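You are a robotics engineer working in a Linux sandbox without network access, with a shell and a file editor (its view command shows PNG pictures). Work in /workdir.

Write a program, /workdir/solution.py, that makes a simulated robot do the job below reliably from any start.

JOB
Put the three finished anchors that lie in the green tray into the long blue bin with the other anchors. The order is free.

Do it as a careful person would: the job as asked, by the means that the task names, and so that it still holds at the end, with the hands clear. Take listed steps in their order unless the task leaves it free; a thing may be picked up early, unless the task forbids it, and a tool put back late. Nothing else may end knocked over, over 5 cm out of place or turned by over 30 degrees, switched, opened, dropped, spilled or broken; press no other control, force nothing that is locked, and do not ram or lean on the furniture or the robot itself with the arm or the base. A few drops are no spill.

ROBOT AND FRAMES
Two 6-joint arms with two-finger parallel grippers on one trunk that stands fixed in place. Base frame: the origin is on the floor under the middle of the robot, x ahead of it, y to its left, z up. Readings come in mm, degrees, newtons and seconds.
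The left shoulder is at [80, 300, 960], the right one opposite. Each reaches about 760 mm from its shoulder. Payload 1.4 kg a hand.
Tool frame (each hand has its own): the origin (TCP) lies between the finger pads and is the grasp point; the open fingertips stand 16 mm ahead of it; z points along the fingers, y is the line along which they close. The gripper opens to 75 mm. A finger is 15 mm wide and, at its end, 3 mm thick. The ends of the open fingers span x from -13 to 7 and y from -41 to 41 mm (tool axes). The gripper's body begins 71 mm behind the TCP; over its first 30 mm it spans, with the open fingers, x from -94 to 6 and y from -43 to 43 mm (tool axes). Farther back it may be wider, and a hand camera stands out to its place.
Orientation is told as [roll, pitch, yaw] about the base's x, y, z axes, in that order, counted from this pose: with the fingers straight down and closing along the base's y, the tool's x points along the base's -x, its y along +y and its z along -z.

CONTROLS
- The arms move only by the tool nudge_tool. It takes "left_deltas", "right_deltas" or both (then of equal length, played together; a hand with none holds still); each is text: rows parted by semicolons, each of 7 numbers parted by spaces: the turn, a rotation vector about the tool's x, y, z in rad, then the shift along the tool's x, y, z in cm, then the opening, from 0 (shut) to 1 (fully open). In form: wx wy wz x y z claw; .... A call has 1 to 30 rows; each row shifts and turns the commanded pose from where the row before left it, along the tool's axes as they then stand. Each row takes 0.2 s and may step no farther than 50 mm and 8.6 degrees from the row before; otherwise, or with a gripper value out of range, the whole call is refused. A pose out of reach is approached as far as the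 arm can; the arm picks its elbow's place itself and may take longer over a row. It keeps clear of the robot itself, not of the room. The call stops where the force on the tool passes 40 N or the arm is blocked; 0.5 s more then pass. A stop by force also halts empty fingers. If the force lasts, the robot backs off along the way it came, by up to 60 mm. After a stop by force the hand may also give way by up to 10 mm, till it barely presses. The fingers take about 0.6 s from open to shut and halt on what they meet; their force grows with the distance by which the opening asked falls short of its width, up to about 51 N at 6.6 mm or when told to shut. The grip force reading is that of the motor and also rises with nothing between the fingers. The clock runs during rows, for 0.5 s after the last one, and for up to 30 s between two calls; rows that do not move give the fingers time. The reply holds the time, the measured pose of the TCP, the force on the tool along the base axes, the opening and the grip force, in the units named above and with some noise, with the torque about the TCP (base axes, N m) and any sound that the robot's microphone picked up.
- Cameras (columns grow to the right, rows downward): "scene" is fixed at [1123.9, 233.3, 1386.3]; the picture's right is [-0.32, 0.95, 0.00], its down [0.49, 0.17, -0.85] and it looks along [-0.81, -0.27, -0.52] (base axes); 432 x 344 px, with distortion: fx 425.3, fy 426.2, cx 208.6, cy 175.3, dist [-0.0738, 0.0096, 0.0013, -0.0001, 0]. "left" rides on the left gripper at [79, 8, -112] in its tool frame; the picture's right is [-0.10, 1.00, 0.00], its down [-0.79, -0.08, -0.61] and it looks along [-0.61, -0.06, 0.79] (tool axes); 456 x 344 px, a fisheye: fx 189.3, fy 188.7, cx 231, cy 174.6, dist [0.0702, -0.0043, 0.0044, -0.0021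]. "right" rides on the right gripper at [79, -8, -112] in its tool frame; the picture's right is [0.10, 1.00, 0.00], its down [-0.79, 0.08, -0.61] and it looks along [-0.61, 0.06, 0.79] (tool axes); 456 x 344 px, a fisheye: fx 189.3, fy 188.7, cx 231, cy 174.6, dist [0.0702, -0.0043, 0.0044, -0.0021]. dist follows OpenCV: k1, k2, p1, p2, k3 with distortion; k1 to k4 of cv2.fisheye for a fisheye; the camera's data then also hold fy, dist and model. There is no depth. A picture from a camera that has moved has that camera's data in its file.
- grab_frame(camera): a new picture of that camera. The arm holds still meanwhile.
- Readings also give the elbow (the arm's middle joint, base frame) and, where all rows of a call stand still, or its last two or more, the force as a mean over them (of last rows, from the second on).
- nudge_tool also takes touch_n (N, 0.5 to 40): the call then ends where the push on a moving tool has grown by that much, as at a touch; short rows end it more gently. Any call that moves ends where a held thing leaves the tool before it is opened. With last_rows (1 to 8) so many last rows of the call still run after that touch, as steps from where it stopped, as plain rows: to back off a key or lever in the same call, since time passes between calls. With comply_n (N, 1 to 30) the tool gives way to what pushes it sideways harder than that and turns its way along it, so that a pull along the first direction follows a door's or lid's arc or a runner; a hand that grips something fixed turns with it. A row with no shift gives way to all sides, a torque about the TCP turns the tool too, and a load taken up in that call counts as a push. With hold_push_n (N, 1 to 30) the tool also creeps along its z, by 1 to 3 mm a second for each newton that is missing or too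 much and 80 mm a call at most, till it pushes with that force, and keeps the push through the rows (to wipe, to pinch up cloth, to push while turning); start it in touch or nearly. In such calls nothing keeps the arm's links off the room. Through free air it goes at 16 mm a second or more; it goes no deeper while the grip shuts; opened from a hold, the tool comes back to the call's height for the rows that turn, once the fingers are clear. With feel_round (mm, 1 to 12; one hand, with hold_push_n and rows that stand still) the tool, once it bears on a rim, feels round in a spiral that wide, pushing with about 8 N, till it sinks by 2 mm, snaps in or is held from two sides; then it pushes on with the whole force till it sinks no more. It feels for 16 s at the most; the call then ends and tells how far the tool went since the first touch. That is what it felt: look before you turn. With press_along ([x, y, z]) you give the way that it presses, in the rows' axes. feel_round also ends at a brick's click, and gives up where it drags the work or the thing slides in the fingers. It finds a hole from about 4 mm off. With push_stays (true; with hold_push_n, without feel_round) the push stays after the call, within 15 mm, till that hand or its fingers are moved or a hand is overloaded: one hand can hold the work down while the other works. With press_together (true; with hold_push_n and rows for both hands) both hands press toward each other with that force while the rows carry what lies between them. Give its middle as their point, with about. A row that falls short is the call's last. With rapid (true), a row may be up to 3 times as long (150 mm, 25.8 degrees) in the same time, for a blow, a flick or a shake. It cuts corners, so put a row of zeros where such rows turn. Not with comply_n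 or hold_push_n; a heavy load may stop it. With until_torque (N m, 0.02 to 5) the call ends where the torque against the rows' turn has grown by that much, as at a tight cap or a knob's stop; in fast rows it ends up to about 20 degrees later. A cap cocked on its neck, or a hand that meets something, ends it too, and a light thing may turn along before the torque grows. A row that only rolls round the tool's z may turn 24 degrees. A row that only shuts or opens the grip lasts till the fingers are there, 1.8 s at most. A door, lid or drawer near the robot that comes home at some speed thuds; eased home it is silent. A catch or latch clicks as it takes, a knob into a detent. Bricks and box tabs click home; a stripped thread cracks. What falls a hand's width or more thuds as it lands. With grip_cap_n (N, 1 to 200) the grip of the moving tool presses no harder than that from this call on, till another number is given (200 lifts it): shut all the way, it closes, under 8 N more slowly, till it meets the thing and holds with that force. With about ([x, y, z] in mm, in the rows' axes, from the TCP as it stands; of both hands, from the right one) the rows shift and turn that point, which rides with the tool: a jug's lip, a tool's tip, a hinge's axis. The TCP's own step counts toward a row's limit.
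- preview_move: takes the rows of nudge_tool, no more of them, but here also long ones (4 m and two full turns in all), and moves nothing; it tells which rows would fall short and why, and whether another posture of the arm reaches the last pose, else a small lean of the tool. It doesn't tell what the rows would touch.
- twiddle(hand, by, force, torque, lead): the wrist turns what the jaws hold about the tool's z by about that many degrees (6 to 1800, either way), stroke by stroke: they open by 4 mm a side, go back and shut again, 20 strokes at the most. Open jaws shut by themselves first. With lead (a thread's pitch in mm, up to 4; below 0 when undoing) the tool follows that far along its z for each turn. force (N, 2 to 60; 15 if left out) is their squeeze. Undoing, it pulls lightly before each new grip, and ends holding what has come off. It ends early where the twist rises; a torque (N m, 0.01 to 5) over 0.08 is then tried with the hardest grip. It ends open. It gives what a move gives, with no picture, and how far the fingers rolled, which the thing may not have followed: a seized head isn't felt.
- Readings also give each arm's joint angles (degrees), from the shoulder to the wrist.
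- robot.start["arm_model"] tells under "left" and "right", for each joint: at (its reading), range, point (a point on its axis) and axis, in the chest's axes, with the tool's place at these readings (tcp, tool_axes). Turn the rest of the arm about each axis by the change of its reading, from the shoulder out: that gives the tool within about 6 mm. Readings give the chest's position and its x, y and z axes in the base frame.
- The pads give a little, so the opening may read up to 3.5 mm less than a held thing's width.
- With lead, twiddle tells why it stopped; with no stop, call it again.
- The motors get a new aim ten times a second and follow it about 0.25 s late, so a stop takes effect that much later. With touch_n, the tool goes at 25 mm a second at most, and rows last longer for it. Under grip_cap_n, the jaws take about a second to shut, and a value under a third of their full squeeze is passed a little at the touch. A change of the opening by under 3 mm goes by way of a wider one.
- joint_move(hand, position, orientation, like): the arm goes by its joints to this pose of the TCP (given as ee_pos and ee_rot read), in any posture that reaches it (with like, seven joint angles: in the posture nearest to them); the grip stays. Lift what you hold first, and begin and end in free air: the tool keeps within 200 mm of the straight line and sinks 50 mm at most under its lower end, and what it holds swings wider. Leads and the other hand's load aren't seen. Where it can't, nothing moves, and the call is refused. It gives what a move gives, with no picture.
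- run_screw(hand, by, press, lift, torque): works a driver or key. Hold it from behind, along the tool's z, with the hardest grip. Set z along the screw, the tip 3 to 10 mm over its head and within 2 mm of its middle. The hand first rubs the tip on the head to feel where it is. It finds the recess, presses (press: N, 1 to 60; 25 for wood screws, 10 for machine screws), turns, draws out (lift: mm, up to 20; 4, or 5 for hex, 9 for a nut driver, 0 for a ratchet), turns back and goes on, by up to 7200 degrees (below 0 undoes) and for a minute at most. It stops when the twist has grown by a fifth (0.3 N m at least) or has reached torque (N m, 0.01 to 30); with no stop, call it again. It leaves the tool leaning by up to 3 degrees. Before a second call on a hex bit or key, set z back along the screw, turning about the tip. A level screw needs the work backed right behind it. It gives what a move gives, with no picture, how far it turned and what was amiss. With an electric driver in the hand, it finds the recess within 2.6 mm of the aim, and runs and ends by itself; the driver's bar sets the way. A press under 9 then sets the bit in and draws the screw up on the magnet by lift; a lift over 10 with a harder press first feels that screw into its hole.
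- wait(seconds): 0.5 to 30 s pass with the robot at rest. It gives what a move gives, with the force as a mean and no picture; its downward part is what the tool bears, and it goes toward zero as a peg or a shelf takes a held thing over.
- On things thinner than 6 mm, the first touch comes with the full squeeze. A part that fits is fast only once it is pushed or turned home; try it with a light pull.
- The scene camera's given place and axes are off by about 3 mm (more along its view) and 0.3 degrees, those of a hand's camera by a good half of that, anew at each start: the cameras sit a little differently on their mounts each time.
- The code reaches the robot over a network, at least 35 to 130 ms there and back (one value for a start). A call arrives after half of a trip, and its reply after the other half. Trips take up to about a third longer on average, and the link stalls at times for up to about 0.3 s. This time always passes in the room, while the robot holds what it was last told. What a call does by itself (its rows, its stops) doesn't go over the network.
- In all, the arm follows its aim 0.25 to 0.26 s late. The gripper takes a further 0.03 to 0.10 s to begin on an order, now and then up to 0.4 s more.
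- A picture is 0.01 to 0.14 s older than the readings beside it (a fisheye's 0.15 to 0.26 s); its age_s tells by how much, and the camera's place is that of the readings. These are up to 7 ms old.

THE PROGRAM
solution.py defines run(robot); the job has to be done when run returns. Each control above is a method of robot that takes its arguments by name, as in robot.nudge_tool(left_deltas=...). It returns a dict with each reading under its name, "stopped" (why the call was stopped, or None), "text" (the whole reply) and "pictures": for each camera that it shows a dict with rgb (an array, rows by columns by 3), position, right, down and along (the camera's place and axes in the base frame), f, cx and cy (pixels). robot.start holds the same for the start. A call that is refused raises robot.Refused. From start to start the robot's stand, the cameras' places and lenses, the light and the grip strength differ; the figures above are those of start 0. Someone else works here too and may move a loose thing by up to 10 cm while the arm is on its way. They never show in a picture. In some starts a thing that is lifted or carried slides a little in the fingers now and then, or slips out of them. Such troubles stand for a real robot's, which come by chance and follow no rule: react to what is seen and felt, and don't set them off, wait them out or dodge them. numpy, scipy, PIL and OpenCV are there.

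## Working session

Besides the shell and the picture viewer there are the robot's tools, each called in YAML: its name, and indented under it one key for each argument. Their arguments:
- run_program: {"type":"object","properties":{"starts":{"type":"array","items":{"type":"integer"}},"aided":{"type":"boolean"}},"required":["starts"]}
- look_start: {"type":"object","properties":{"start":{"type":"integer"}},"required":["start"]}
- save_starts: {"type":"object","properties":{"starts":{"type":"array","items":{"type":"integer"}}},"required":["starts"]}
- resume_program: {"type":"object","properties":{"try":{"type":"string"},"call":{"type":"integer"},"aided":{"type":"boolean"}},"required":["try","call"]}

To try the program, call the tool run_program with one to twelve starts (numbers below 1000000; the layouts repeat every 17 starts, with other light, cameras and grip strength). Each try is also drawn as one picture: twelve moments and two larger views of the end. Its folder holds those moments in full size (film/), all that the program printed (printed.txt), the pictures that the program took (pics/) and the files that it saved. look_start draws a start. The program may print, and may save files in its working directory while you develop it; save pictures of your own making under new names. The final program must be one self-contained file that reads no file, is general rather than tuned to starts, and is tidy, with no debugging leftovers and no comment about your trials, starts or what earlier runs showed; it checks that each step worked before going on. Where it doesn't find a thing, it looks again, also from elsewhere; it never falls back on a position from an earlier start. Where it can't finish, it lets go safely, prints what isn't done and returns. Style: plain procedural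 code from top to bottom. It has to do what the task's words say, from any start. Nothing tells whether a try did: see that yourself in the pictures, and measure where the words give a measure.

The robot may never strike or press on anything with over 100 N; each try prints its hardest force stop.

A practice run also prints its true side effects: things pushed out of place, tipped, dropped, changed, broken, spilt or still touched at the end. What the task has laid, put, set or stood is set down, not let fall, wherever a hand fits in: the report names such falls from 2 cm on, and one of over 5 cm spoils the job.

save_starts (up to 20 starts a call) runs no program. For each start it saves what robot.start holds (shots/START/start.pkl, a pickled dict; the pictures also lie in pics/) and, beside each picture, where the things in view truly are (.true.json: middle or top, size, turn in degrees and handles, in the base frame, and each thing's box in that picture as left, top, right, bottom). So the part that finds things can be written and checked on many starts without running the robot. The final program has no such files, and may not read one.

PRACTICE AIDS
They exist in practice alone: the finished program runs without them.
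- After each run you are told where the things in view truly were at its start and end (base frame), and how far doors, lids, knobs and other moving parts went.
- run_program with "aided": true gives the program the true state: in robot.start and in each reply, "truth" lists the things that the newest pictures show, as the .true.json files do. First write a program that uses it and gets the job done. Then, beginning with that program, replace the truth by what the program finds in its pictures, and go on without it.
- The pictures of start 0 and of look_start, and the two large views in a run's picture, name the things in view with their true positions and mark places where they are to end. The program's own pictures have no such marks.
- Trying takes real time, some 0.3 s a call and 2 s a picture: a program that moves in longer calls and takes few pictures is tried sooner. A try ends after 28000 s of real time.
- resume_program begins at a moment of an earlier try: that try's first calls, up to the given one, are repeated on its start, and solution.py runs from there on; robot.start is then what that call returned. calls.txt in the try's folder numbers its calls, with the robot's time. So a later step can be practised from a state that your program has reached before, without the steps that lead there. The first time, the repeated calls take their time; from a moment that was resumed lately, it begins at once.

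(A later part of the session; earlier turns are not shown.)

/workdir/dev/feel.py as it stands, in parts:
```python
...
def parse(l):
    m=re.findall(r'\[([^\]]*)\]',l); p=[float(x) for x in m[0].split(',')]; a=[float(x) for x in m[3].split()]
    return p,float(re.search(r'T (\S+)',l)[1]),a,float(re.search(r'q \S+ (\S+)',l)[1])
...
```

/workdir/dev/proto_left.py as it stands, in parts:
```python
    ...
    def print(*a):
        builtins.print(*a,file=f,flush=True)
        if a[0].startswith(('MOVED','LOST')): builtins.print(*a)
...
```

View /workdir/dev/v.png

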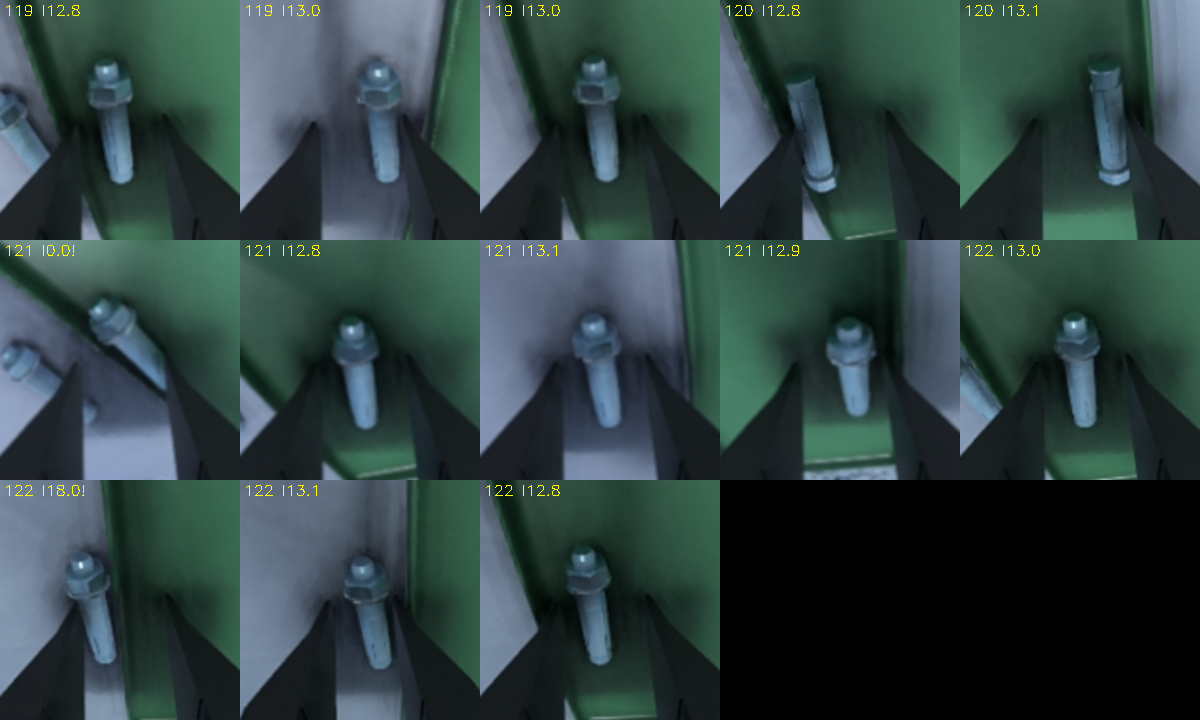

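```bash
cd /workdir/dev && cat build.sh && ./build.sh final && wc /workdir/solution.py && sed -n 1,330p /workdir/solution.py
```

```text
#!/bin/bash
cd /workdir/dev
cat part[0-9].py > sol.py
if [ "$1" = dev ]; then cat sol.py devwrap.py $2 > ../solution.py; fi
if [ "$1" = final ]; then cp sol.py ../solution.py; fi
  863  5399 42068 /workdir/solution.py
"""Put the three finished anchors from the green tray into the blue bin.

The tray lies before the left arm and the bin before the right one. So the left hand lays
each anchor on a bare patch of the table, and the right hand sets it on the heap in the bin.
Lengths are in mm, angles in degrees, places in the base frame.
"""
from itertools import product
from types import SimpleNamespace

import cv2
import numpy as np
from scipy import ndimage
from scipy.spatial.transform import Rotation

ANCHORS = 3
ANCHOR_LENGTH, ANCHOR_WIDTH, ANCHOR_RISE = 75.0, 16.0, 11.0
TRAY_HALF, TRAY_HEIGHT = np.array([130.0, 80.0]), 16.0
BIN_HALF, BIN_HEIGHT, RIM_RADIUS = np.array([141.0, 60.0]), 109.0, 2.5
FULL_OPENING, TIP_LENGTH = 75.0, 16.0
TRAVEL_HEIGHT = BIN_HEIGHT + 52
CELL = 2.0          # side of a cell in the views from above
FEEL_STEP = 3.0     # how far the hand is told to sink between two readings
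STRIDE = 25.0       # longest step of a move
OPENINGS = (44.0, 32.0, 58.0)
FULL_GRIP, LIGHT_GRIP = 200.0, 5.0
BIN_PLACES = (-60.0, -20.0, 15.0)               # along the bin, from its middle
PAD_MIDDLE = np.array([-3.0, 0.0, 8.0])         # where a lying anchor meets the pads, in the tool's axes
RIM_VIEWPOINT = np.array([-72.0, 0.0, 52.0])    # from here the hand's camera sees the bin's near end
BETWEEN_HANDS = np.array([410.0, 0.0, 0.0])     # from the chest; both hands reach there with ease
JOINT_MARGINS = np.array([5, 5, 0, 43, 5, 5, 6])    # a nearly straight arm strays far from its readings
SIDES = {"left": 1, "right": -1}
UP = np.array([0.0, 0.0, 1.0])
FINGERS_DOWN = np.diag([-1.0, 1.0, -1.0])


# ---------------------------------------------------------------- geometry

def turn(vector):
    """Rotation matrix of a rotation vector in degrees."""
    return Rotation.from_rotvec(vector, degrees=True).as_matrix()


def heading(angle):
    return np.array([np.cos(np.radians(angle)), np.sin(np.radians(angle)), 0.0])


def bearing(vector):
    return float(np.degrees(np.arctan2(vector[1], vector[0])))


def fold(angle):
    """The angle of a line, brought within a quarter turn of zero."""
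    return (angle + 90.0) % 180.0 - 90.0


def at_height(point, z):
    return np.array([point[0], point[1], z], float)


def tool_axes(yaw, tilt=0.0, roll=0.0):
    """Fingers down, tilted to point toward the heading yaw, and rolled about that heading."""
    return turn([0, 0, yaw]) @ turn([roll, 0, 0]) @ turn([0, -tilt, 0]) @ FINGERS_DOWN


def gap_to(box, half, points):
    """Level distance of points from the outline of a box; negative inside it."""
    over = np.abs(((points - box.centre) @ box.axes)[..., :2]) - half
    return np.linalg.norm(np.maximum(over, 0), axis=-1) + np.minimum(over.max(axis=-1), 0)


# ---------------------------------------------------------------- pictures

def camera_axes(pic):
    return np.column_stack([pic["right"], pic["down"], pic["along"]])


def project(pic, points):
    x, y, z = np.moveaxis((points - pic["position"]) @ camera_axes(pic), -1, 0)
    k = pic["dist"]
    if pic["model"] == "fisheye":
        r = np.hypot(x, y) + 1e-9
        t = np.arctan2(r, z)
        scale = t * (1 + k[0] * t**2 + k[1] * t**4 + k[2] * t**6 + k[3] * t**8) / r
        u, v = x * scale, y * scale
        valid = t < 1.05
    else:
        x, y = x / np.maximum(z, 1.0), y / np.maximum(z, 1.0)
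        r2 = x * x + y * y
        scale = 1 + k[0] * r2 + k[1] * r2**2 + k[4] * r2**3
        u = x * scale + 2 * k[2] * x * y + k[3] * (r2 + 2 * x * x)
        v = y * scale + k[2] * (r2 + 2 * y * y) + 2 * k[3] * x * y
        valid = r2 < 1.5
    return np.where(valid, pic["f"] * u + pic["cx"], -9), np.where(valid, pic["fy"] * v + pic["cy"], -9)


def cast(pic, pixels, z):
    """Where the rays of pixels meet the level plane at height z."""
    lens = np.array([[pic["f"], 0, pic["cx"]], [0, pic["fy"], pic["cy"]], [0, 0, 1]])
    undistort = cv2.fisheye.undistortPoints if pic["model"] == "fisheye" else cv2.undistortPoints
    flat = undistort(np.asarray(pixels, float).reshape(-1, 1, 2), lens, np.asarray(pic["dist"], float))
    rays = np.column_stack([flat.reshape(-1, 2), np.ones(len(flat))]) @ camera_axes(pic).T
    return pic["position"] + rays * ((z - pic["position"][2]) / np.minimum(rays[:, 2:], -0.05))


def sample(pic, image, points):
    """Values of an image at an array of places, and whether the picture shows these."""
    u, v = project(pic, points)
    u, v = np.float32(u), np.float32(v)
    seen = (u > 0) & (v > 0) & (u < image.shape[1] - 1) & (v < image.shape[0] - 1)
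    if "hidden" in pic:
        seen &= cv2.remap(pic["hidden"], u, v, cv2.INTER_NEAREST) == 0
    return cv2.remap(image, u, v, cv2.INTER_LINEAR, borderMode=cv2.BORDER_REPLICATE), seen


def log_colours(pic):
    return np.log(cv2.GaussianBlur(pic["rgb"].astype(np.float32), (0, 0), 0.6) + 8)


def blueness(pic):
    rgb = cv2.GaussianBlur(pic["rgb"].astype(np.float32), (0, 0), 0.5)
    total = rgb.sum(axis=2)
    lack_of_red = rgb[..., 1] + rgb[..., 2] - 2 * rgb[..., 0]
    return (rgb[..., 2] > rgb[..., 1]) * lack_of_red / (total + 0.25 * float(np.median(total)) + 10)


def level_grid(centre, half, step):
    """Places on a level square; the first index runs along x, the second along y."""
    ticks = np.arange(-round(half / step), round(half / step) + 1) * step
    x, y = np.meshgrid(ticks, ticks, indexing="ij")
    return centre + np.stack([x, y, 0 * x], axis=-1)


def disc(diameter):
    size = int(diameter) | 1
    return cv2.getStructuringElement(cv2.MORPH_ELLIPSE, (size, size))


def largest_hull(mask):
    """Convex outline of the largest patch of a mask, or None."""
    count, labels, stats, _ = cv2.connectedComponentsWithStats(mask.astype(np.uint8))
    if count < 2 or stats[1:, cv2.CC_STAT_AREA].max() < 80:
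        return None
    return cv2.convexHull(cv2.findNonZero(np.uint8(labels == 1 + np.argmax(stats[1:, cv2.CC_STAT_AREA]))))


def box_from_outline(pic, hull, half, z=None):
    """A level rectangle from its outline in a picture; without z, its known size gives its height."""
    eye = pic["position"]
    plane = eye[2] - 500 if z is None else z
    (x, y), size, angle = cv2.minAreaRect(cast(pic, hull, plane)[:, :2].astype(np.float32))
    if min(size) < 10:
        return None
    yaw = fold(angle if size[0] > size[1] else angle + 90)
    scale = 2 * half.sum() / sum(size) if z is None else 1.0
    misfit = np.abs(np.array([max(size), min(size)]) * scale / (2 * half) - 1).max()
    return SimpleNamespace(centre=eye + scale * (np.array([x, y, plane]) - eye), axes=turn([0, 0, yaw]),
                           misfit=misfit)


# ---------------------------------------------------------------- finding the tray and the bin

def find_tray(pic, table=None):
    red, green, blue = np.moveaxis(log_colours(pic), -1, 0)
    mask = (green - red > 0.24) & (green > blue) & (green > np.log(25))
    hull = largest_hull(cv2.morphologyEx(np.uint8(mask), cv2.MORPH_CLOSE, disc(3)))
    if hull is None:
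        return None
    tray = box_from_outline(pic, hull, TRAY_HALF + 1.7, None if table is None else table + 0.7 * TRAY_HEIGHT)
    return tray if tray is not None and tray.misfit < 0.2 else None


def rim_outline():
    """Points on the bin's slightly bulging rim, with their inward normals, in the bin's own axes."""
    points, normals = [], []
    for side in (-1, 1):
        for t in np.linspace(-0.88, 0.88, 23):
            points.append([t * BIN_HALF[0], side * (BIN_HALF[1] + 1 - 5 * t * t), 0])
            normals.append([0, -side, 0])
        for t in np.linspace(-0.7, 0.7, 11):
            points.append([side * (BIN_HALF[0] - 3 * t * t), t * BIN_HALF[1], 0])
            normals.append([-side, 0, 0])
    return np.array(points), np.array(normals, float)


def fit_rim(pic, guess, pivot, shift_spread, turn_spread):
    """Move a guess of the bin till its rim lies on the edge between the blue piping and the lining."""
    blue = blueness(pic)
    outline, normals = rim_outline()
    centre, axes = guess.centre, guess.axes
    prior = np.diag(1.0 / np.r_[shift_spread, np.radians(turn_spread)] ** 2)
    total = np.zeros(6)
    for reach in (32, 22, 14, 8, 6):
        points, inward = centre + outline @ axes.T, normals @ axes.T
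        across = np.cross(np.cross(inward, axes[:, 2]), points - pic["position"])
        across *= (np.sign(np.sum(across * inward, axis=1)) / np.linalg.norm(across, axis=1))[:, None]
        offsets = np.arange(-reach - 6, reach + 6.1, 0.5)
        profile, inside = sample(pic, blue, points[:, None] + offsets[:, None] * across[:, None])
        profile = np.clip(profile, 0.1, 0.55)
        edge = -ndimage.gaussian_filter1d(profile, 3, axis=1, order=1)
        edge *= (ndimage.maximum_filter1d(profile, 17, axis=1) > 0.3) * ndimage.minimum_filter1d(inside, 9, axis=1)
        best = np.argmax(edge * np.exp(-0.5 * (offsets / (reach + 2.0)) ** 2), axis=1)
        seen = edge[np.arange(len(best)), best] > 0.012
        miss = offsets[best] - RIM_RADIUS
        slopes = np.hstack([across, np.cross(points - pivot, across)])
        step = np.zeros(6)
        for width in (reach, reach / 2, reach / 3, reach / 3):
            weight = seen / (1 + ((miss - slopes @ step) / width) ** 2) ** 2 / 9.0
            step = np.linalg.solve(slopes.T @ (weight[:, None] * slopes) + prior,
                                   slopes.T @ (weight * miss) - prior @ total)
        total += step
        spin = turn(np.degrees(step[3:]))
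        centre, axes = pivot + spin @ (centre - pivot) + step[:3], spin @ axes
    fits = seen & (np.abs(miss - slopes @ step) < 4.5)
    sides = [np.sum(fits & (normals[:, 1] == side)) for side in (-1, 1)]
    if min(sides) < 5 or fits.sum() < 18 or fits.sum() - sum(sides) < 4:
        return None
    return SimpleNamespace(centre=centre, axes=axes)


def find_bin(pic, table, height_spread=0.1):
    """The bin as its rim's middle and axes, the first along its length."""
    blue = blueness(pic)
    hull = largest_hull(blue > np.clip(0.8 * np.percentile(blue, 99.9), 0.3, 0.42))
    if hull is None:
        return None
    step = 4.0
    places = level_grid(cast(pic, hull.mean(axis=0), table + BIN_HEIGHT)[0], 320, step)
    view, inside = sample(pic, np.clip(blue, 0.15, 0.5), places)
    view = cv2.GaussianBlur(np.where(inside, view, np.float32(0.25)), (0, 0), 1.0)
    outline, normals = rim_outline()
    best, guess = 0.06, None
    for yaw in range(-90, 90, 4):
        axes = turn([0, 0, yaw])
        kernel = np.zeros((81, 81), np.float32)
        for inset, weight in ((0, 1.0), (14, -1.0)):
            cells = np.rint((outline + inset * normals) @ axes.T / step).astype(int) + 40
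            np.add.at(kernel, (cells[:, 0], cells[:, 1]), weight / len(outline))
        score = cv2.filter2D(view, -1, kernel)
        peak = np.unravel_index(np.argmax(score), score.shape)
        if score[peak] > best:
            best, guess = score[peak], SimpleNamespace(centre=places[peak], axes=axes)
    if guess is None:
        return None
    return fit_rim(pic, guess, guess.centre, [40, 40, height_spread], [0.01, 0.01, 10])


# ---------------------------------------------------------------- finding the anchors

def own_hand_mask(pic, tcp, axes, opening):
    """The part of a hand camera's picture that its own fingers and gripper hide."""
    mask = np.zeros(pic["rgb"].shape[:2], np.uint8)
    inner = opening / 2 - 2
    parts = [[(x, side * (inner + y), z) for z, xs, thick in ((19, (-12, 8), 6), (-62, (-30, 18), 20))
              for x in xs for y in (0, thick)] for side in (-1, 1)]
    parts.append([(x, y, z) for x, z in ((-94, -62), (10, -62), (10, -110)) for y in (-60, 0, 60)])
    for corners in parts:
        local = (tcp + np.array(corners, float) @ axes.T - pic["position"]) @ camera_axes(pic)
        radius = np.hypot(local[:, 0], local[:, 1])
        pixels = local[:, :2] * (pic["f"] * 1.04 * np.arctan2(radius, local[:, 2]) / radius)[:, None]
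        cv2.fillConvexPoly(mask, cv2.convexHull(np.int32(pixels + [pic["cx"], pic["cy"]])), 1)
    return mask


def narrow_excess(image, seen):
    """By how much narrow things exceed their surroundings, from the places that are seen."""
    lowest = cv2.erode(np.where(seen, image, np.float32(9)), disc(41 / CELL))
    excess = image - cv2.dilate(np.where(seen, lowest, np.float32(-9)), disc(41 / CELL))
    return excess - np.median(excess[seen]) if seen.any() else 0 * image


def steel_map(pic, places):
    """How much places look like steel on the green tray or on the cloth (0 to 1), and which are seen."""
    colours, seen = sample(pic, log_colours(pic), places)
    seen &= sample(pic, blueness(pic), places)[0] < 0.45
    red, green, blue = np.moveaxis(cv2.GaussianBlur(colours, (0, 0), 0.8), -1, 0)
    on_tray = narrow_excess(blue - green, seen) / 0.15
    by_tray = cv2.dilate(np.uint8(seen & (green > blue) & (green - red > 0.2)), disc(14 / CELL))
    on_cloth = np.maximum(narrow_excess(green - red, seen) / 0.1, (narrow_excess(green, seen) - 0.3) / 0.25)
    return np.float32(np.clip(np.maximum(on_tray, on_cloth * (1 - by_tray)), 0, 1) * seen), seen


def bar_kernels(yaw):
    """Masks of an anchor's core and of the strips beside it."""
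    cells = level_grid(np.zeros(3), 44, CELL) @ turn([0, 0, yaw])
    along, across = np.abs(cells[..., 0]), np.abs(cells[..., 1])
    reach = np.clip((ANCHOR_LENGTH / 2 - along) / CELL + 0.5, 0, 1)
    core, flanks = reach * np.clip(3 - across / CELL, 0, 1), reach * np.clip(2 - np.abs(across - 17) / CELL, 0, 1)
    return [np.float32(kernel / kernel.sum()) for kernel in (core, flanks)]


def measure_bar(steel, seen, corner, centre, yaw):
    """Middle, direction and length of the bar that lies near a first guess."""
    along, across = np.arange(-56.0, 57.0), np.arange(-20.0, 21.0)
    core, flanks = np.abs(across) <= 5, np.abs(across) >= 15
    for _ in range(3):
        points = centre + along[:, None, None] * heading(yaw) + across[:, None] * heading(yaw + 90)
        cells = np.moveaxis((points - corner)[..., :2] / CELL, -1, 0)
        strip, known = (ndimage.map_coordinates(np.float32(image), cells, order=1) for image in (steel, seen))
        beside = strip[:, flanks].sum(axis=1) / (known[:, flanks].sum(axis=1) + 1)
        profile = ndimage.gaussian_filter1d(np.clip(strip[:, core].mean(axis=1) - beside, 0, 1), 1.5)
        gain = np.r_[0, np.cumsum(profile - 0.45 * np.median(profile[np.abs(along) < 30]))]
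        last = int(np.argmax(gain - np.minimum.accumulate(gain)))
        first = int(np.argmin(gain[:last + 1]))
        if last - first < 20:
            return None
        body = strip[first:last] * (np.abs(across) <= 12)
        offsets = body @ across / (body.sum(axis=1) + 1e-3)
        middle = (along[first] + along[last - 1]) / 2
        slope, offset = np.polyfit(along[first:last] - middle, offsets, 1, w=profile[first:last] + 1e-3)
        centre = centre + middle * heading(yaw) + offset * heading(yaw + 90)
        yaw += np.degrees(np.arctan(slope))
    return SimpleNamespace(centre=centre, yaw=fold(yaw), length=float(last - first))


def find_bars(pic, places, allowed):
    """Steel bars of about an anchor's size that lie on the level of the places, the clearest first."""
    steel, seen = steel_map(pic, places)
    yaws = np.arange(-90, 90, 7.5)
    kernels = [bar_kernels(yaw) for yaw in yaws]
    shares = [np.maximum(cv2.filter2D(np.float32(seen), -1, flanks), 0.3) for _, flanks in kernels]
    bars = []
    for _ in range(6):
        scores = allowed * np.array([cv2.filter2D(steel, -1, core) - cv2.filter2D(steel, -1, flanks) / share
                                     for (core, flanks), share in zip(kernels, shares)])
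        best, *peak = np.unravel_index(np.argmax(scores), scores.shape)
        if scores.max() < 0.42:
            break
        guess = SimpleNamespace(centre=places[tuple(peak)], yaw=yaws[best])
        bar = measure_bar(steel, seen, places[0, 0], guess.centre, guess.yaw)
        steel[distance_to(bar or guess, places) < 11] = 0
```

```bash
sed -n 331,870p /workdir/solution.py
```

```text
        if bar is not None and allowed.flat[np.argmin(np.linalg.norm(places - bar.centre, axis=-1))]:
            ray = bar.centre - pic["position"]
            bar.length -= 0.4 * ANCHOR_WIDTH * abs(ray @ heading(bar.yaw) / ray[2])
            bar.score = float(scores.max())
            bars.append(bar)
    return bars


def distance_to(anchor, points):
    """Level distance of points from an anchor's axis."""
    local = np.abs((points - anchor.centre) @ turn([0, 0, anchor.yaw]))
    return np.hypot(np.maximum(local[..., 0] - ANCHOR_LENGTH / 2, 0), local[..., 1])


def bare_room(pic, places, tray):
    """For each place on the table, how far the bare cloth reaches around it."""
    colours, seen = sample(pic, log_colours(pic), places)
    colours = cv2.GaussianBlur(colours, (0, 0), 1.5)
    tint, light = np.diff(colours, axis=-1), colours[..., 1]
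    smooth = seen & (cv2.morphologyEx(light, cv2.MORPH_GRADIENT, disc(5)) < 0.14)
    around_tray = smooth & (np.abs(gap_to(tray, TRAY_HALF, places) - 45) < 20) & (tint[..., 1] > 0)
    if not around_tray.any():
        return np.zeros(seen.shape)
    bare = smooth & (np.abs(tint - np.median(tint[around_tray], axis=0)).max(axis=-1) < 0.07)
    specks = cv2.morphologyEx(np.uint8(~bare), cv2.MORPH_OPEN, disc(3))
    return ndimage.distance_transform_edt(np.pad(1 - specks, 1))[1:-1, 1:-1] * CELL


# ---------------------------------------------------------------- choosing a posture

def arm_pose(model, joints):
    """Place and axes of the tool in the chest's frame, and their slopes by the joints."""
    spin, shift, lines = np.eye(3), np.zeros(3), []
    for axis, point, change in zip(np.array(model["axis"]), np.array(model["point"]), joints - model["at"]):
        lines.append((spin @ axis, spin @ point + shift))
        step = cv2.Rodrigues(axis * np.radians(change))[0]
        spin, shift = spin @ step, shift + spin @ (point - step @ point)
    tcp = spin @ model["tcp"] + shift
    axes, points = np.array(lines).transpose(1, 0, 2)
    return tcp, spin @ np.transpose(model["tool_axes"]), np.vstack([np.cross(axes, tcp - points).T, 200 * axes.T])


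def shoulder_of(job, hand):
    return job.reading["chest position"] + np.array(job.robot.start["arm_model"][hand]["point"][1])


def reaches(job, hand, position, angles):
    """Whether the arm gets to a pose with its elbow bent and its joints clear of their limits."""
    model = job.robot.start["arm_model"][hand]
    chest = np.array(job.reading["chest axes"])
    goal, goal_axes = chest @ (position - job.reading["chest position"]), chest @ tool_axes(*angles)
    joints = np.array(model["at"], float)
    for _ in range(40):
        tcp, axes, slopes = arm_pose(model, joints)
        error = np.r_[goal - tcp, 200 * Rotation.from_matrix(goal_axes @ axes.T).as_rotvec()]
        if np.linalg.norm(error) < 0.5:
            low, high = np.transpose(model["range"])
            return bool(np.all((np.minimum(joints - low, high - joints) > JOINT_MARGINS) | (low == high)))
        step = np.degrees(slopes.T @ np.linalg.solve(slopes @ slopes.T + 100 * np.eye(6), error))
        joints += step * min(1.0, 15 / np.abs(step).max())
    return False


def drawn_in(job, hand, position, angles):
    """The place that the arm reaches with the least level shift toward its shoulder."""
    inward = heading(bearing(shoulder_of(job, hand) - position))
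    nearer = (position + shift * inward for shift in range(0, 130, 8))
    return next((place for place in nearer if reaches(job, hand, place, angles)), position)


def hand_points():
    """Points all over the fingers, the gripper's body and the camera, in the tool's axes."""
    boxes = [((-13, 7), (-26, 26), (-30, 16)), ((-30, 10), (-32, 32), (-71, -30)), ((-94, 6), (-43, 43), (-101, -71)),
             ((-94, 20), (-55, 55), (-150, -101)), ((20, 100), (-30, 30), (-140, -98))]
    grids = [np.meshgrid(*[np.linspace(low, high, 2 + (high - low) // 12) for low, high in box]) for box in boxes]
    return np.vstack([np.stack(grid, axis=-1).reshape(-1, 3) for grid in grids])


def clears_bin(job, position, angles):
    """Whether the hand can come straight down to a pose without touching the bin's walls."""
    points = position + hand_points() @ tool_axes(*angles).T
    low = points[points[:, 2] < job.bin.centre[2] + 8]
    return bool(np.all(np.abs(gap_to(job.bin, BIN_HALF, low)) > 10))


def grasp_posture(job, hand, anchor):
    """The easiest yaw, tilt and roll for gripping an anchor, and how awkward they are."""
    present = angles_of(pose(job, hand)[1])[0]
    options = []
    for yaw, skew, tilt, roll in product((anchor.yaw, anchor.yaw - np.copysign(180, anchor.yaw)), (0, -20, 20),
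                                         (10, 0, 20, 25, 30, 35, 40), (0, -10, 10, -20, 20, -30, 30)):
        awkwardness = abs(tilt - 10) + 1.6 * abs(roll) + 1.2 * abs(skew)
        options.append((awkwardness + 0.05 * abs(yaw - present), awkwardness, (yaw + skew, tilt, roll)))
    grasp = at_height(anchor.centre, job.level[hand] + TIP_LENGTH)
    for _, awkwardness, angles in sorted(options):
        if clears_bin(job, grasp, angles) and all(reaches(job, hand, grasp + rise * UP, angles) for rise in (0, 60)):
            return angles, awkwardness
    return None, np.inf


# ---------------------------------------------------------------- moving and sensing

def pose(job, hand):
    axes = Rotation.from_euler("xyz", job.reading[hand + "_ee_rot"], degrees=True).as_matrix() @ FINGERS_DOWN
    return np.array(job.reading[hand + "_ee_pos"], float), axes


def angles_of(axes):
    yaw, roll, pitch = Rotation.from_matrix(axes @ FINGERS_DOWN).as_euler("ZXY", degrees=True)
    return np.array([yaw, -pitch, roll])


def play(job, hand, steps, **options):
    """Run steps (turn and shift in the tool's axes); False if the robot stopped short."""
    claw = job.opening[hand] / FULL_OPENING
    rows = [" ".join(f"{value:.5f}" for value in (*spin, *shift / 10, claw)) for spin, shift in steps]
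    for first in range(0, len(rows), 30):
        job.reading = job.robot.nudge_tool(**{hand + "_deltas": ";".join(rows[first:first + 30])}, **options)
        if job.reading["stopped"]:
            break
    if job.reading["stopped"] or np.linalg.norm(job.aim[hand] - pose(job, hand)[0]) > 45:
        job.aim[hand] = pose(job, hand)[0]
        return False
    return True


def shift_by(job, hand, shift, angles=None):
    """Shift the hand's aim along a straight line while it turns to the given yaw, tilt and roll."""
    start = angles_of(pose(job, hand)[1])
    change = np.zeros(3) if angles is None else np.array(angles) - start
    count = int(max(np.linalg.norm(shift) / STRIDE, np.abs(change).sum() / 7.5)) + 1
    frames = [tool_axes(*(start + change * i / count)) for i in range(count + 1)]
    job.aim[hand] = job.aim[hand] + shift
    return play(job, hand, [(Rotation.from_matrix(before.T @ after).as_rotvec(), shift @ before / count)
                            for before, after in zip(frames, frames[1:])])


def move_to(job, hand, position, angles=None):
    """Move to a place. The joints stick and then slip, so only half of their present lag is made up for."""
    job.aim[hand] = (job.aim[hand] + pose(job, hand)[0]) / 2
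    return shift_by(job, hand, position - job.aim[hand], angles)


def rise_to(job, hand, z):
    """Lift till both the hand and its aim are at least that high, drawing in if the arm would straighten."""
    position, axes = pose(job, hand)
    top = at_height(position, z)
    inward = drawn_in(job, hand, top, angles_of(axes)) - top
    for _ in range(4):
        lack = max(z - job.aim[hand][2], 0.6 * (z - pose(job, hand)[0][2]))
        if lack > 3 and not shift_by(job, hand, lack * UP + inward):
            return False
        inward = np.zeros(3)
    return True


def travel(job, hand, position, angles):
    """Go up, across above the bin's rim and down again, as near to a place as the arm well reaches."""
    z = job.table + TRAVEL_HEIGHT
    above = drawn_in(job, hand, at_height(position, max(z, position[2])), angles)
    return (rise_to(job, hand, z) and move_to(job, hand, above, angles)
            and (position[2] > z - 5 or move_to(job, hand, drawn_in(job, hand, position, angles))))


def park(job, hand):
    """Take the hand out to its side, where it hides nothing."""
    position = job.reading["chest position"] + np.array([310.0, 410.0 * SIDES[hand], -20.0])
    if job.table is not None:
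        rise_to(job, hand, job.table + TRAVEL_HEIGHT)
    move_to(job, hand, position, (0, 5, 0))


def set_opening(job, hand, opening, **options):
    job.opening[hand] = opening
    play(job, hand, [(np.zeros(3), np.zeros(3))], **options)


def holds(job, hand):
    return job.opening[hand] == 0 and job.reading[hand + "_gripper_width"] > 6


def feel_down(job, hand, lowest):
    """Sink in small steps till the hand no longer follows, then ease the push off. False if it met nothing."""
    heights = [pose(job, hand)[0][2]]
    while heights[-1] > lowest:
        if not shift_by(job, hand, -FEEL_STEP * UP):
            return False
        heights.append(pose(job, hand)[0][2])
        lags = FEEL_STEP + np.diff(heights)
        if len(lags) > 3 and (lags[-3:].sum() > 6.5 or lags[2:].sum() > 16):
            return shift_by(job, hand, (min(lags[2:].sum(), 18) + 4) * UP)
    return False


def set_down(job, hand, lowest):
    """Lower the held anchor till it rests. The light grip lets it swing flat when one end touches first."""
    set_opening(job, hand, 0, grip_cap_n=LIGHT_GRIP)
    rests = holds(job, hand) and feel_down(job, hand, lowest)
    if not rests:
        set_opening(job, hand, 0, grip_cap_n=FULL_GRIP)
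    return rests


def look(job, camera):
    pic = dict(job.robot.grab_frame(camera=camera)["pictures"][camera])
    if camera in SIDES:
        pic["hidden"] = own_hand_mask(pic, *pose(job, camera), job.reading[camera + "_gripper_width"])
    return pic


# ---------------------------------------------------------------- surveying the table

def look_around(job, hand, target):
    """A picture of the table around a place, taken by a hand from well above it."""
    shoulder = shoulder_of(job, hand)
    way = at_height(target - shoulder, 0)
    position = shoulder + heading(bearing(way)) * np.clip(np.linalg.norm(way) - 60, 330, 470) + 30 * UP
    angles = (bearing(way), 15, 0)
    if job.table is None:
        move_to(job, hand, drawn_in(job, hand, position, angles), angles)
    else:
        travel(job, hand, position, angles)
    return look(job, hand)


def find_workplace(job):
    """Find the table's height, the tray and the bin; the hands look for what the scene camera misses."""
    pics = [look(job, "scene")]
    for hand, y in ((None, 0), ("left", 200), ("right", -200), ("left", 0), ("right", 0)):
        if hand is not None:
            pics.append(look_around(job, hand, np.array([520.0, y, 0.0])))
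            park(job, hand)
        for pic in pics:
            if job.tray is None:
                job.tray = find_tray(pic)
                job.table = job.tray and job.tray.centre[2] - 0.7 * TRAY_HEIGHT
        for pic in pics:
            job.bin = job.bin or (job.tray and find_bin(pic, job.table, height_spread=15))
        if job.bin is not None:
            job.table = (job.table + job.bin.centre[2] - BIN_HEIGHT) / 2
            # Till a hand has felt the table, it reckons with a higher one.
            job.level = dict.fromkeys(SIDES, job.table + 7)
            return True
    return False


def behind_bin(job, pic, places):
    """Which places the bin covers, or nearly covers, in a picture."""
    rays = pic["position"] - places
    shares = np.linspace(0, min(1.0, (job.bin.centre[2] - places[0, 0, 2]) / rays[0, 0, 2]), 9)
    return np.any([gap_to(job.bin, BIN_HALF, places + share * rays) < 13 for share in shares], axis=0)


def stray_ground(job, pics):
    """Places on the table, and those of them where steel can only be an anchor that has left the tray."""
    places = level_grid(at_height((job.tray.centre + job.bin.centre) / 2, job.table + ANCHOR_RISE), 380, CELL)
    ground = behind_bin(job, pics[0], places)
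    for pic in pics:
        bare = bare_room(pic, places - ANCHOR_RISE * UP, job.tray) > 10
        clear = (cv2.dilate(np.uint8(bare), disc(34 / CELL)) > 0) | (gap_to(job.tray, TRAY_HALF, places) < 25)
        ground |= clear & (cv2.dilate(np.uint8(steel_map(pic, places)[0] > 0.5), disc(14 / CELL)) == 0)
    return places, ground


def loose_anchors(job, pic, with_strays):
    """The anchors that a picture shows in the tray and, if asked, on the table."""
    if with_strays:
        places, allowed = job.stray_ground
        places[..., 2] = job.table + ANCHOR_RISE
    else:
        places, allowed = level_grid(at_height(job.tray.centre, job.table + ANCHOR_RISE), 190, CELL), False
    allowed = (allowed | (gap_to(job.tray, TRAY_HALF, places) < -4)) & ~behind_bin(job, pic, places)
    bars = [bar for bar in find_bars(pic, places, allowed) if 67 < bar.length < 98 and misses_at(job, bar) < 4]
    return [bar for rank, bar in enumerate(bars) if bar.score > (0.56 if rank < ANCHORS - job.stowed else 0.8)]


def misses_at(job, anchor):
    return sum(np.linalg.norm((point - anchor.centre)[:2]) < 22 for point in job.misses)


def survey(job):
    """The anchors that are still to be put away. The hands look for those that the scene camera misses."""
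    job.view = look(job, "scene")
    job.tray = find_tray(job.view, job.table) or job.tray
    job.bin = find_bin(job.view, job.table) or job.bin
    job.stray_ground = job.stray_ground or stray_ground(job, [job.robot.start["pictures"]["scene"], job.view])
    anchors = loose_anchors(job, job.view, False)
    if job.stowed + len(anchors) < ANCHORS:
        anchors = loose_anchors(job, job.view, True)
    if anchors or job.stowed >= ANCHORS:
        return anchors
    for target in job.last_places[::-1][:2] + [job.tray.centre, (job.tray.centre + job.bin.centre) / 2, job.bin.centre]:
        hand = "left" if target[1] > 80 else "right"
        anchors = loose_anchors(job, look_around(job, hand, target), True)
        park(job, hand)
        if anchors:
            break
    return anchors


def finger_room(job, anchor, opening, shift=0.0):
    """How far the tray's rim and the other anchors stay from the line that the closing fingers sweep."""
    line = anchor.centre + np.outer(shift + opening * np.linspace(-0.5, 0.5, 15), heading(anchor.yaw + 90))
    side = np.sign(gap_to(job.tray, TRAY_HALF - 2, anchor.centre))
    rooms = [distance_to(other, line) - 4 for other in job.anchors if other is not anchor]
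    return min(np.min(rooms + [side * gap_to(job.tray, TRAY_HALF - 2, line)]), 36)


def sidestep(job, anchor, opening):
    """The shift of the grasp point that lets a finger in between an anchor and what lies close beside it."""
    shift = max(np.linspace(-1, 1, 13) * (opening / 2 - 8),
                key=lambda s: min(finger_room(job, anchor, opening, s), opening / 2 - abs(s) - 4, 8) - 0.1 * abs(s))
    return shift * heading(anchor.yaw + 90)


def passing_place(job, pic):
    """A place that a picture shows to be bare, and a direction there, that suit both hands."""
    places = level_grid(at_height((job.tray.centre + job.bin.centre) / 2, job.table), 300, CELL)
    room = np.minimum(bare_room(pic, places, job.tray), gap_to(job.bin, BIN_HALF, places) - 50)
    between_hands = job.reading["chest position"] + BETWEEN_HANDS
    merit = np.minimum(room, 70) - 0.25 * np.linalg.norm((places - between_hands)[..., :2], axis=-1)
    merit[room < 35] = -np.inf
    while merit.max() > -np.inf:
        centre = places[np.unravel_index(np.argmax(merit), merit.shape)]
        for yaw in (0, 20, -20, 40, -40):
            spot = SimpleNamespace(centre=centre, yaw=yaw)
            if all(grasp_posture(job, hand, spot)[1] <= 10 for hand in SIDES):
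                return spot
        merit[np.linalg.norm(places - centre, axis=-1) < 35] = -np.inf
    return None


# ---------------------------------------------------------------- picking and laying

def sight(job, hand, expected, radius):
    """The anchor that the hand's camera sees near an expected one, or None."""
    tilt = angles_of(pose(job, hand)[1])[1]
    # The flatter the view, the more of the outline comes from the anchor's top.
    centre = at_height(expected.centre, job.level[hand] + ANCHOR_RISE + 0.25 * (tilt - 10))
    places = level_grid(centre, radius + 70, CELL)
    pic = look(job, hand)
    allowed = (np.linalg.norm(places - centre, axis=-1) < radius) & ~behind_bin(job, pic, places)
    bars = [bar for bar in find_bars(pic, places, allowed) if 44 < bar.length < 105]
    return min(bars, default=None,
               key=lambda bar: np.linalg.norm(bar.centre - centre) + 0.3 * abs(fold(bar.yaw - expected.yaw)))


def grasp_point(job, hand, anchor, aside):
    """Where the TCP has to be for the pads to meet an anchor's middle."""
    return anchor.centre + aside - pose(job, hand)[1] @ PAD_MIDDLE


def offset_from_hand(job, hand, anchor, aside):
    """How far the hand is from the grasp point, along and across the anchor; an unseen end may explain some."""
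    along, across, _ = np.abs((grasp_point(job, hand, anchor, aside) - pose(job, hand)[0]) @ turn([0, 0, anchor.yaw]))
    return np.array([along - max(0, ANCHOR_LENGTH - anchor.length) / 2, across])


def line_up(job, hand, anchor, aside):
    """Steer the hand by its camera to just above an anchor. Gives the anchor as it is seen there, or None."""
    tolerance = np.array([9, 2 if np.linalg.norm(aside) > 5 else 5])
    for attempt in range(5):
        if not move_to(job, hand, at_height(grasp_point(job, hand, anchor, aside), job.level[hand] + 52)):
            return None
        anchor = sight(job, hand, anchor, 30)
        if anchor is None or np.all(offset_from_hand(job, hand, anchor, aside) < tolerance + attempt):
            return anchor
    return None


def straddle(job, hand, anchor):
    """Bring the open fingers down on both sides of an anchor, till their tips touch what it lies on."""
    opening = job.opening[hand]
    aside = sidestep(job, anchor, opening)
    angles = grasp_posture(job, hand, anchor)[0]
    if angles is None or not travel(job, hand, at_height(anchor.centre, job.level[hand] + 100), angles):
        return False
    expected, anchor = anchor, sight(job, hand, anchor, 55)
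    if anchor is None:
        return False
    as_expected = np.linalg.norm((anchor.centre - expected.centre)[:2]) < 25 and abs(fold(anchor.yaw - expected.yaw)) < 15
    angles = grasp_posture(job, hand, anchor)[0] or (angles if as_expected else None)
    above = at_height(grasp_point(job, hand, anchor, aside), job.level[hand] + 72)
    if angles is None or not move_to(job, hand, above, angles):
        return False
    for _ in range(3):
        anchor = line_up(job, hand, anchor, aside)
        if anchor is None or not (shift_by(job, hand, -10 * UP) and feel_down(job, hand, job.level[hand] - 25)):
            return False
        if abs(angles[2]) > 5:
            # A rolled hand touches with one finger first; a narrower opening lets the other come lower.
            set_opening(job, hand, 26)
            feel_down(job, hand, job.level[hand] - 25)
        job.level[hand] = pose(job, hand)[0][2] - TIP_LENGTH - 1
        # From this low the fingers may hide the anchor; the grip then tells whether it is there.
        anchor = sight(job, hand, anchor, 35)
        if anchor is None or np.all(offset_from_hand(job, hand, anchor, aside) < (15, 13)):
            return True
        rise_to(job, hand, job.level[hand] + 58)
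        set_opening(job, hand, opening)
    return False


def pick(job, hand, anchor):
    """Grip an anchor and lift it a little; True if it stays in the fingers."""
    job.last_places.append(anchor.centre)
    job.opening[hand] = OPENINGS[misses_at(job, anchor) % len(OPENINGS)]
    # A grip wider than this has caught the tray's rim or a second anchor too.
    by_rim = abs(gap_to(job.tray, TRAY_HALF, anchor.centre)) < job.opening[hand] / 2 + 12
    widest = ANCHOR_WIDTH + (-0.7 if by_rim else 8)
    if straddle(job, hand, anchor):
        set_opening(job, hand, 0, grip_cap_n=FULL_GRIP)
        if holds(job, hand) and job.reading[hand + "_gripper_width"] < widest:
            job.table = np.clip(job.table, job.level[hand] - 8, job.level[hand] + 3)
            rise_to(job, hand, pose(job, hand)[0][2] + 48)
            if holds(job, hand):
                return True
        set_opening(job, hand, OPENINGS[0])
    job.misses.append(anchor.centre)
    return False


def lay_on_table(job, hand, spot):
    """Carry the held anchor low to a bare place and lay it down. Gives the anchor as it is seen to lie."""
    position, axes = pose(job, hand)
    _, tilt, roll = angles_of(axes)
    angles = (spot.yaw, tilt, roll)
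    over = at_height(spot.centre, max(position[2], job.aim[hand][2]))
    if all(clears_bin(job, point, angles) for point in np.linspace(position, over, 8)):
        move_to(job, hand, over, angles)
    else:
        travel(job, hand, at_height(over, job.level[hand] + 60), angles)
    if holds(job, hand):
        move_to(job, hand, at_height(over, job.level[hand] + 40))
        set_down(job, hand, job.level[hand] - 25)
    carried = holds(job, hand)
    place = pose(job, hand)[0]
    job.last_places.append(place)
    set_opening(job, hand, OPENINGS[0])
    rise_to(job, hand, job.level[hand] + 90)
    return sight(job, hand, SimpleNamespace(centre=place, yaw=spot.yaw), 60) if carried else None


def bin_posture(job, held_tilt):
    """A place along the bin's middle line, and the yaw, tilt and roll with which the right hand fits in there."""
    line = job.bin.axes[:, 0]
    leans = sorted(product((10, 20, 0, 30), (0, 10, -10, 15, -15)),
                   key=lambda lean: abs(lean[0] - held_tilt) + 0.5 * abs(lean[1]))
    for along, lean in product(np.roll(BIN_PLACES, -job.stowed), leans):
        top, angles = job.bin.centre + along * line, (bearing(line), *lean)
        if clears_bin(job, top - 45 * UP, angles) and all(
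                reaches(job, "right", top + rise * UP, angles) for rise in (-45, 48)):
            return along, angles
    return None, None


def hover_over_bin(job):
    """Bring the held anchor over its place in the bin, steering by the rim. Gives the rim's height, or None."""
    along, angles = bin_posture(job, angles_of(pose(job, "right")[1])[1])
    if along is None or not travel(job, "right", job.bin.centre + job.bin.axes @ RIM_VIEWPOINT, angles):
        return None
    tcp, pic = pose(job, "right")[0], look(job, "right")
    found = find_bin(pic, job.table, height_spread=8) or job.bin
    moved = np.linalg.norm(found.centre - job.bin.centre) > 40 or found.axes[:, 0] @ job.bin.axes[:, 0] < 0.975
    rim = fit_rim(pic, found, tcp, [15, 15, 8], [4, 4, 4])
    if moved or rim is None:
        job.bin = found
        return None
    top = tcp + job.bin.axes @ (np.array([along, 0, 0]) - (tcp - rim.centre) @ rim.axes)
    return top[2] if move_to(job, "right", top + 45 * UP) and move_to(job, "right", top + 5 * UP) else None


def lay_in_bin(job):
    """Set the anchor in the right hand down on the heap in the bin."""
    job.bin = find_bin(job.view, job.table) or job.bin
    rim_height = hover_over_bin(job)
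    if rim_height is None and holds(job, "right"):
        job.bin = find_bin(look(job, "scene"), job.table) or job.bin
        rim_height = hover_over_bin(job)
    rests = rim_height is not None and holds(job, "right") and set_down(job, "right", rim_height - 75)
    position = pose(job, "right")[0]
    job.last_places.append(position)
    inside = gap_to(job.bin, BIN_HALF, position) < -20
    if not holds(job, "right"):
        job.slipped_in += inside
    elif rests and inside and position[2] < rim_height:
        set_opening(job, "right", 28)
        rise_to(job, "right", rim_height + 48)
        job.stowed += 1
    else:
        set_opening(job, "right", 0, grip_cap_n=FULL_GRIP)


def put_away(job, anchor):
    """Take one anchor to the bin, by way of the table if the right hand can't well reach it."""
    awkwardness = {hand: grasp_posture(job, hand, anchor)[1] for hand in SIDES}
    if awkwardness["right"] > max(10, awkwardness["left"]):
        spot = passing_place(job, job.view) or passing_place(
            job, look_around(job, "left", job.reading["chest position"] + BETWEEN_HANDS))
        if spot is None:
            job.misses.append(anchor.centre)
        anchor = lay_on_table(job, "left", spot) if spot is not None and pick(job, "left", anchor) else None
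        park(job, "left")
    if anchor is not None:
        if pick(job, "right", anchor):
            lay_in_bin(job)
        if holds(job, "right"):
            lay_on_table(job, "right", anchor)
        park(job, "right")


def run(robot):
    job = SimpleNamespace(robot=robot, reading=robot.start, opening=dict.fromkeys(SIDES, OPENINGS[0]),
                          table=None, level=None, tray=None, bin=None, view=None, stray_ground=None,
                          anchors=[], stowed=0, slipped_in=0, misses=[], last_places=[])
    job.aim = {hand: pose(job, hand)[0] for hand in SIDES}
    for hand in SIDES:
        park(job, hand)
    if not find_workplace(job):
        print("Not done: the tray and the bin were not both found, so no anchor was moved.")
        return
    job.anchors = survey(job)
    for _ in range(5 * ANCHORS):
        if not job.anchors:
            break
        put_away(job, max(job.anchors, key=lambda anchor: finger_room(job, anchor, OPENINGS[0]) + 10 * anchor.score
                          - 15 * misses_at(job, anchor)))
        job.anchors = survey(job)
    missing = max(ANCHORS - job.stowed - job.slipped_in, len(job.anchors))
    if missing > 0:
        print(f"Not done: {missing} of the {ANCHORS} anchors did not get into the bin.")
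    else:
        print(f"Done: {job.stowed} anchors set down in the bin, {job.slipped_in} slipped into it.")
```

```bash
cd /workdir/dev && awk 'length>120{print FILENAME": "FNR": "length}' sol.py; python3 - <<'E'
import ast,re
src=open('sol.py').read()
t=ast.parse(src)
names=[]
for n in t.body:
    if isinstance(n,ast.Assign):
        for x in ast.walk(n.targets[0]):
            if isinstance(x,ast.Name): names.append(x.id)
    if isinstance(n,ast.FunctionDef): names.append(n.name)
for n in names:
    if len(re.findall(r'\b'+n+r'\b',src))<2: print('unused',n)
for f in t.body:
    if isinstance(f,ast.FunctionDef):
        st={x.id for x in ast.walk(f) if isinstance(x,ast.Name) and isinstance(x.ctx,ast.Store)}|{a.arg for a in f.args.args}
        ld={x.id for x in ast.walk(f) if isinstance(x,ast.Name) and isinstance(x.ctx,ast.Load)}
        if st-ld-{'_'}: print(f.name,st-ld)
E
grep -n "Refused" sol.py; cat devwrap.py
```

```text
sol.py: 711: 122
unused run


# ======================= development wrapper =======================
_run = run
def run(robot):
    import pickle, functools
    f = open('log.txt', 'w'); G = globals(); D = []; last = {'r': robot.start, 'T': robot.start.get('truth')}
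    np.set_printoptions(suppress=True, precision=1, linewidth=220)
    def L(*a): print(*a, file=f, flush=True)
    def fmt(x):
        if isinstance(x, SimpleNamespace):
            if hasattr(x, 'robot'): return ''
            if hasattr(x, 'axes'): return f'box{x.centre} yaw {bearing(x.axes[:,0]):.0f} lean {np.degrees(np.arccos(min(1,x.axes[2,2]))):.1f}'
            return f'<{x.centre} y{x.yaw:.0f} l{getattr(x,"length",0):.0f} s{getattr(x,"score",0):.2f}>'
        if isinstance(x, dict): return 'pic'
        if isinstance(x, (list, tuple)): return '[' + ' '.join(fmt(i) for i in x) + ']'
        if isinstance(x, np.ndarray) and x.size > 6: return 'arr'
        if isinstance(x, float): return f'{x:.1f}'
        return str(x)
    def tq(r, h):
        d = np.array(r[h + '_ee_pos']) - [80, 300 * SIDES[h], 960]; ax = heading(bearing(d + [20, 0, 0]) - 90)
        return (np.cross(d / 1000, r[h + '_contact_force']) + r[h + '_ft_torque']) @ ax
    _pk = G['park']
    def pk(job, hand): last['job'] = job; _pk(job, hand)
    G['park'] = pk
    class P:
        start = robot.start; Refused = robot.Refused
        def nudge_tool(self, **k):
            r = robot.nudge_tool(**k); h = 'left' if 'left_deltas' in k else 'right'; last['r'] = r
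            snd = [l for l in r['text'].split('\n') if 'sound' in l.lower() or 'heard' in l.lower()]
            L('      .', h[0], r['clock'], r[h + '_ee_pos'], r[h + '_ee_rot'], 'F', r[h + '_contact_force'], 'w', r[h + '_gripper_width'], 'T %.2f' % tq(r, h), 'q', r[h + '_joint angles'][1], r[h + '_joint angles'][3], 'aim', last['job'].aim[h].round(), ('STOP ' + r['stopped']) if r['stopped'] else '', snd or '')
            return r
        def grab_frame(self, camera):
            r = robot.grab_frame(camera=camera); rd = {k: v for k, v in last['r'].items() if k not in ('pictures', 'text', 'truth', 'arm_model')}
            D.append((camera, r['pictures'][camera], r.get('truth'), rd))
            if r.get('truth') is not None:
                L('    pic', len(D) - 1, camera, 'truth', [(t['centre'], t.get('tilt')) for t in r['truth'] if t['name'] == 'finished anchor' and 'centre' in t][:5])
            else: L('    pic', len(D) - 1, camera)
            return r
    def wrap(name):
        g = G[name]
        def w(*a, **k):
            if name in ('pick', 'lay_on_table', 'lay_in_bin', 'survey', 'feel_down'): L('==', name, *[fmt(x) for x in a])
            o = g(*a, **k); L('  >', name, *[fmt(x) for x in a if not isinstance(x, np.ndarray)][:3], '->', fmt(o)); return o
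        G[name] = w
    for n in ('find_tray', 'find_bin', 'fit_rim', 'find_bars', 'survey', 'grasp_posture', 'bin_posture', 'passing_place', 'feel_down', 'pick', 'lay_on_table', 'lay_in_bin', 'hover_over_bin', 'offset_from_hand'):
        wrap(n)
    try:
        if 'HOOK' in G: HOOK(G, L)
        _run(P())
    finally:
        pickle.dump(D, open('D.pkl', 'wb'))
```

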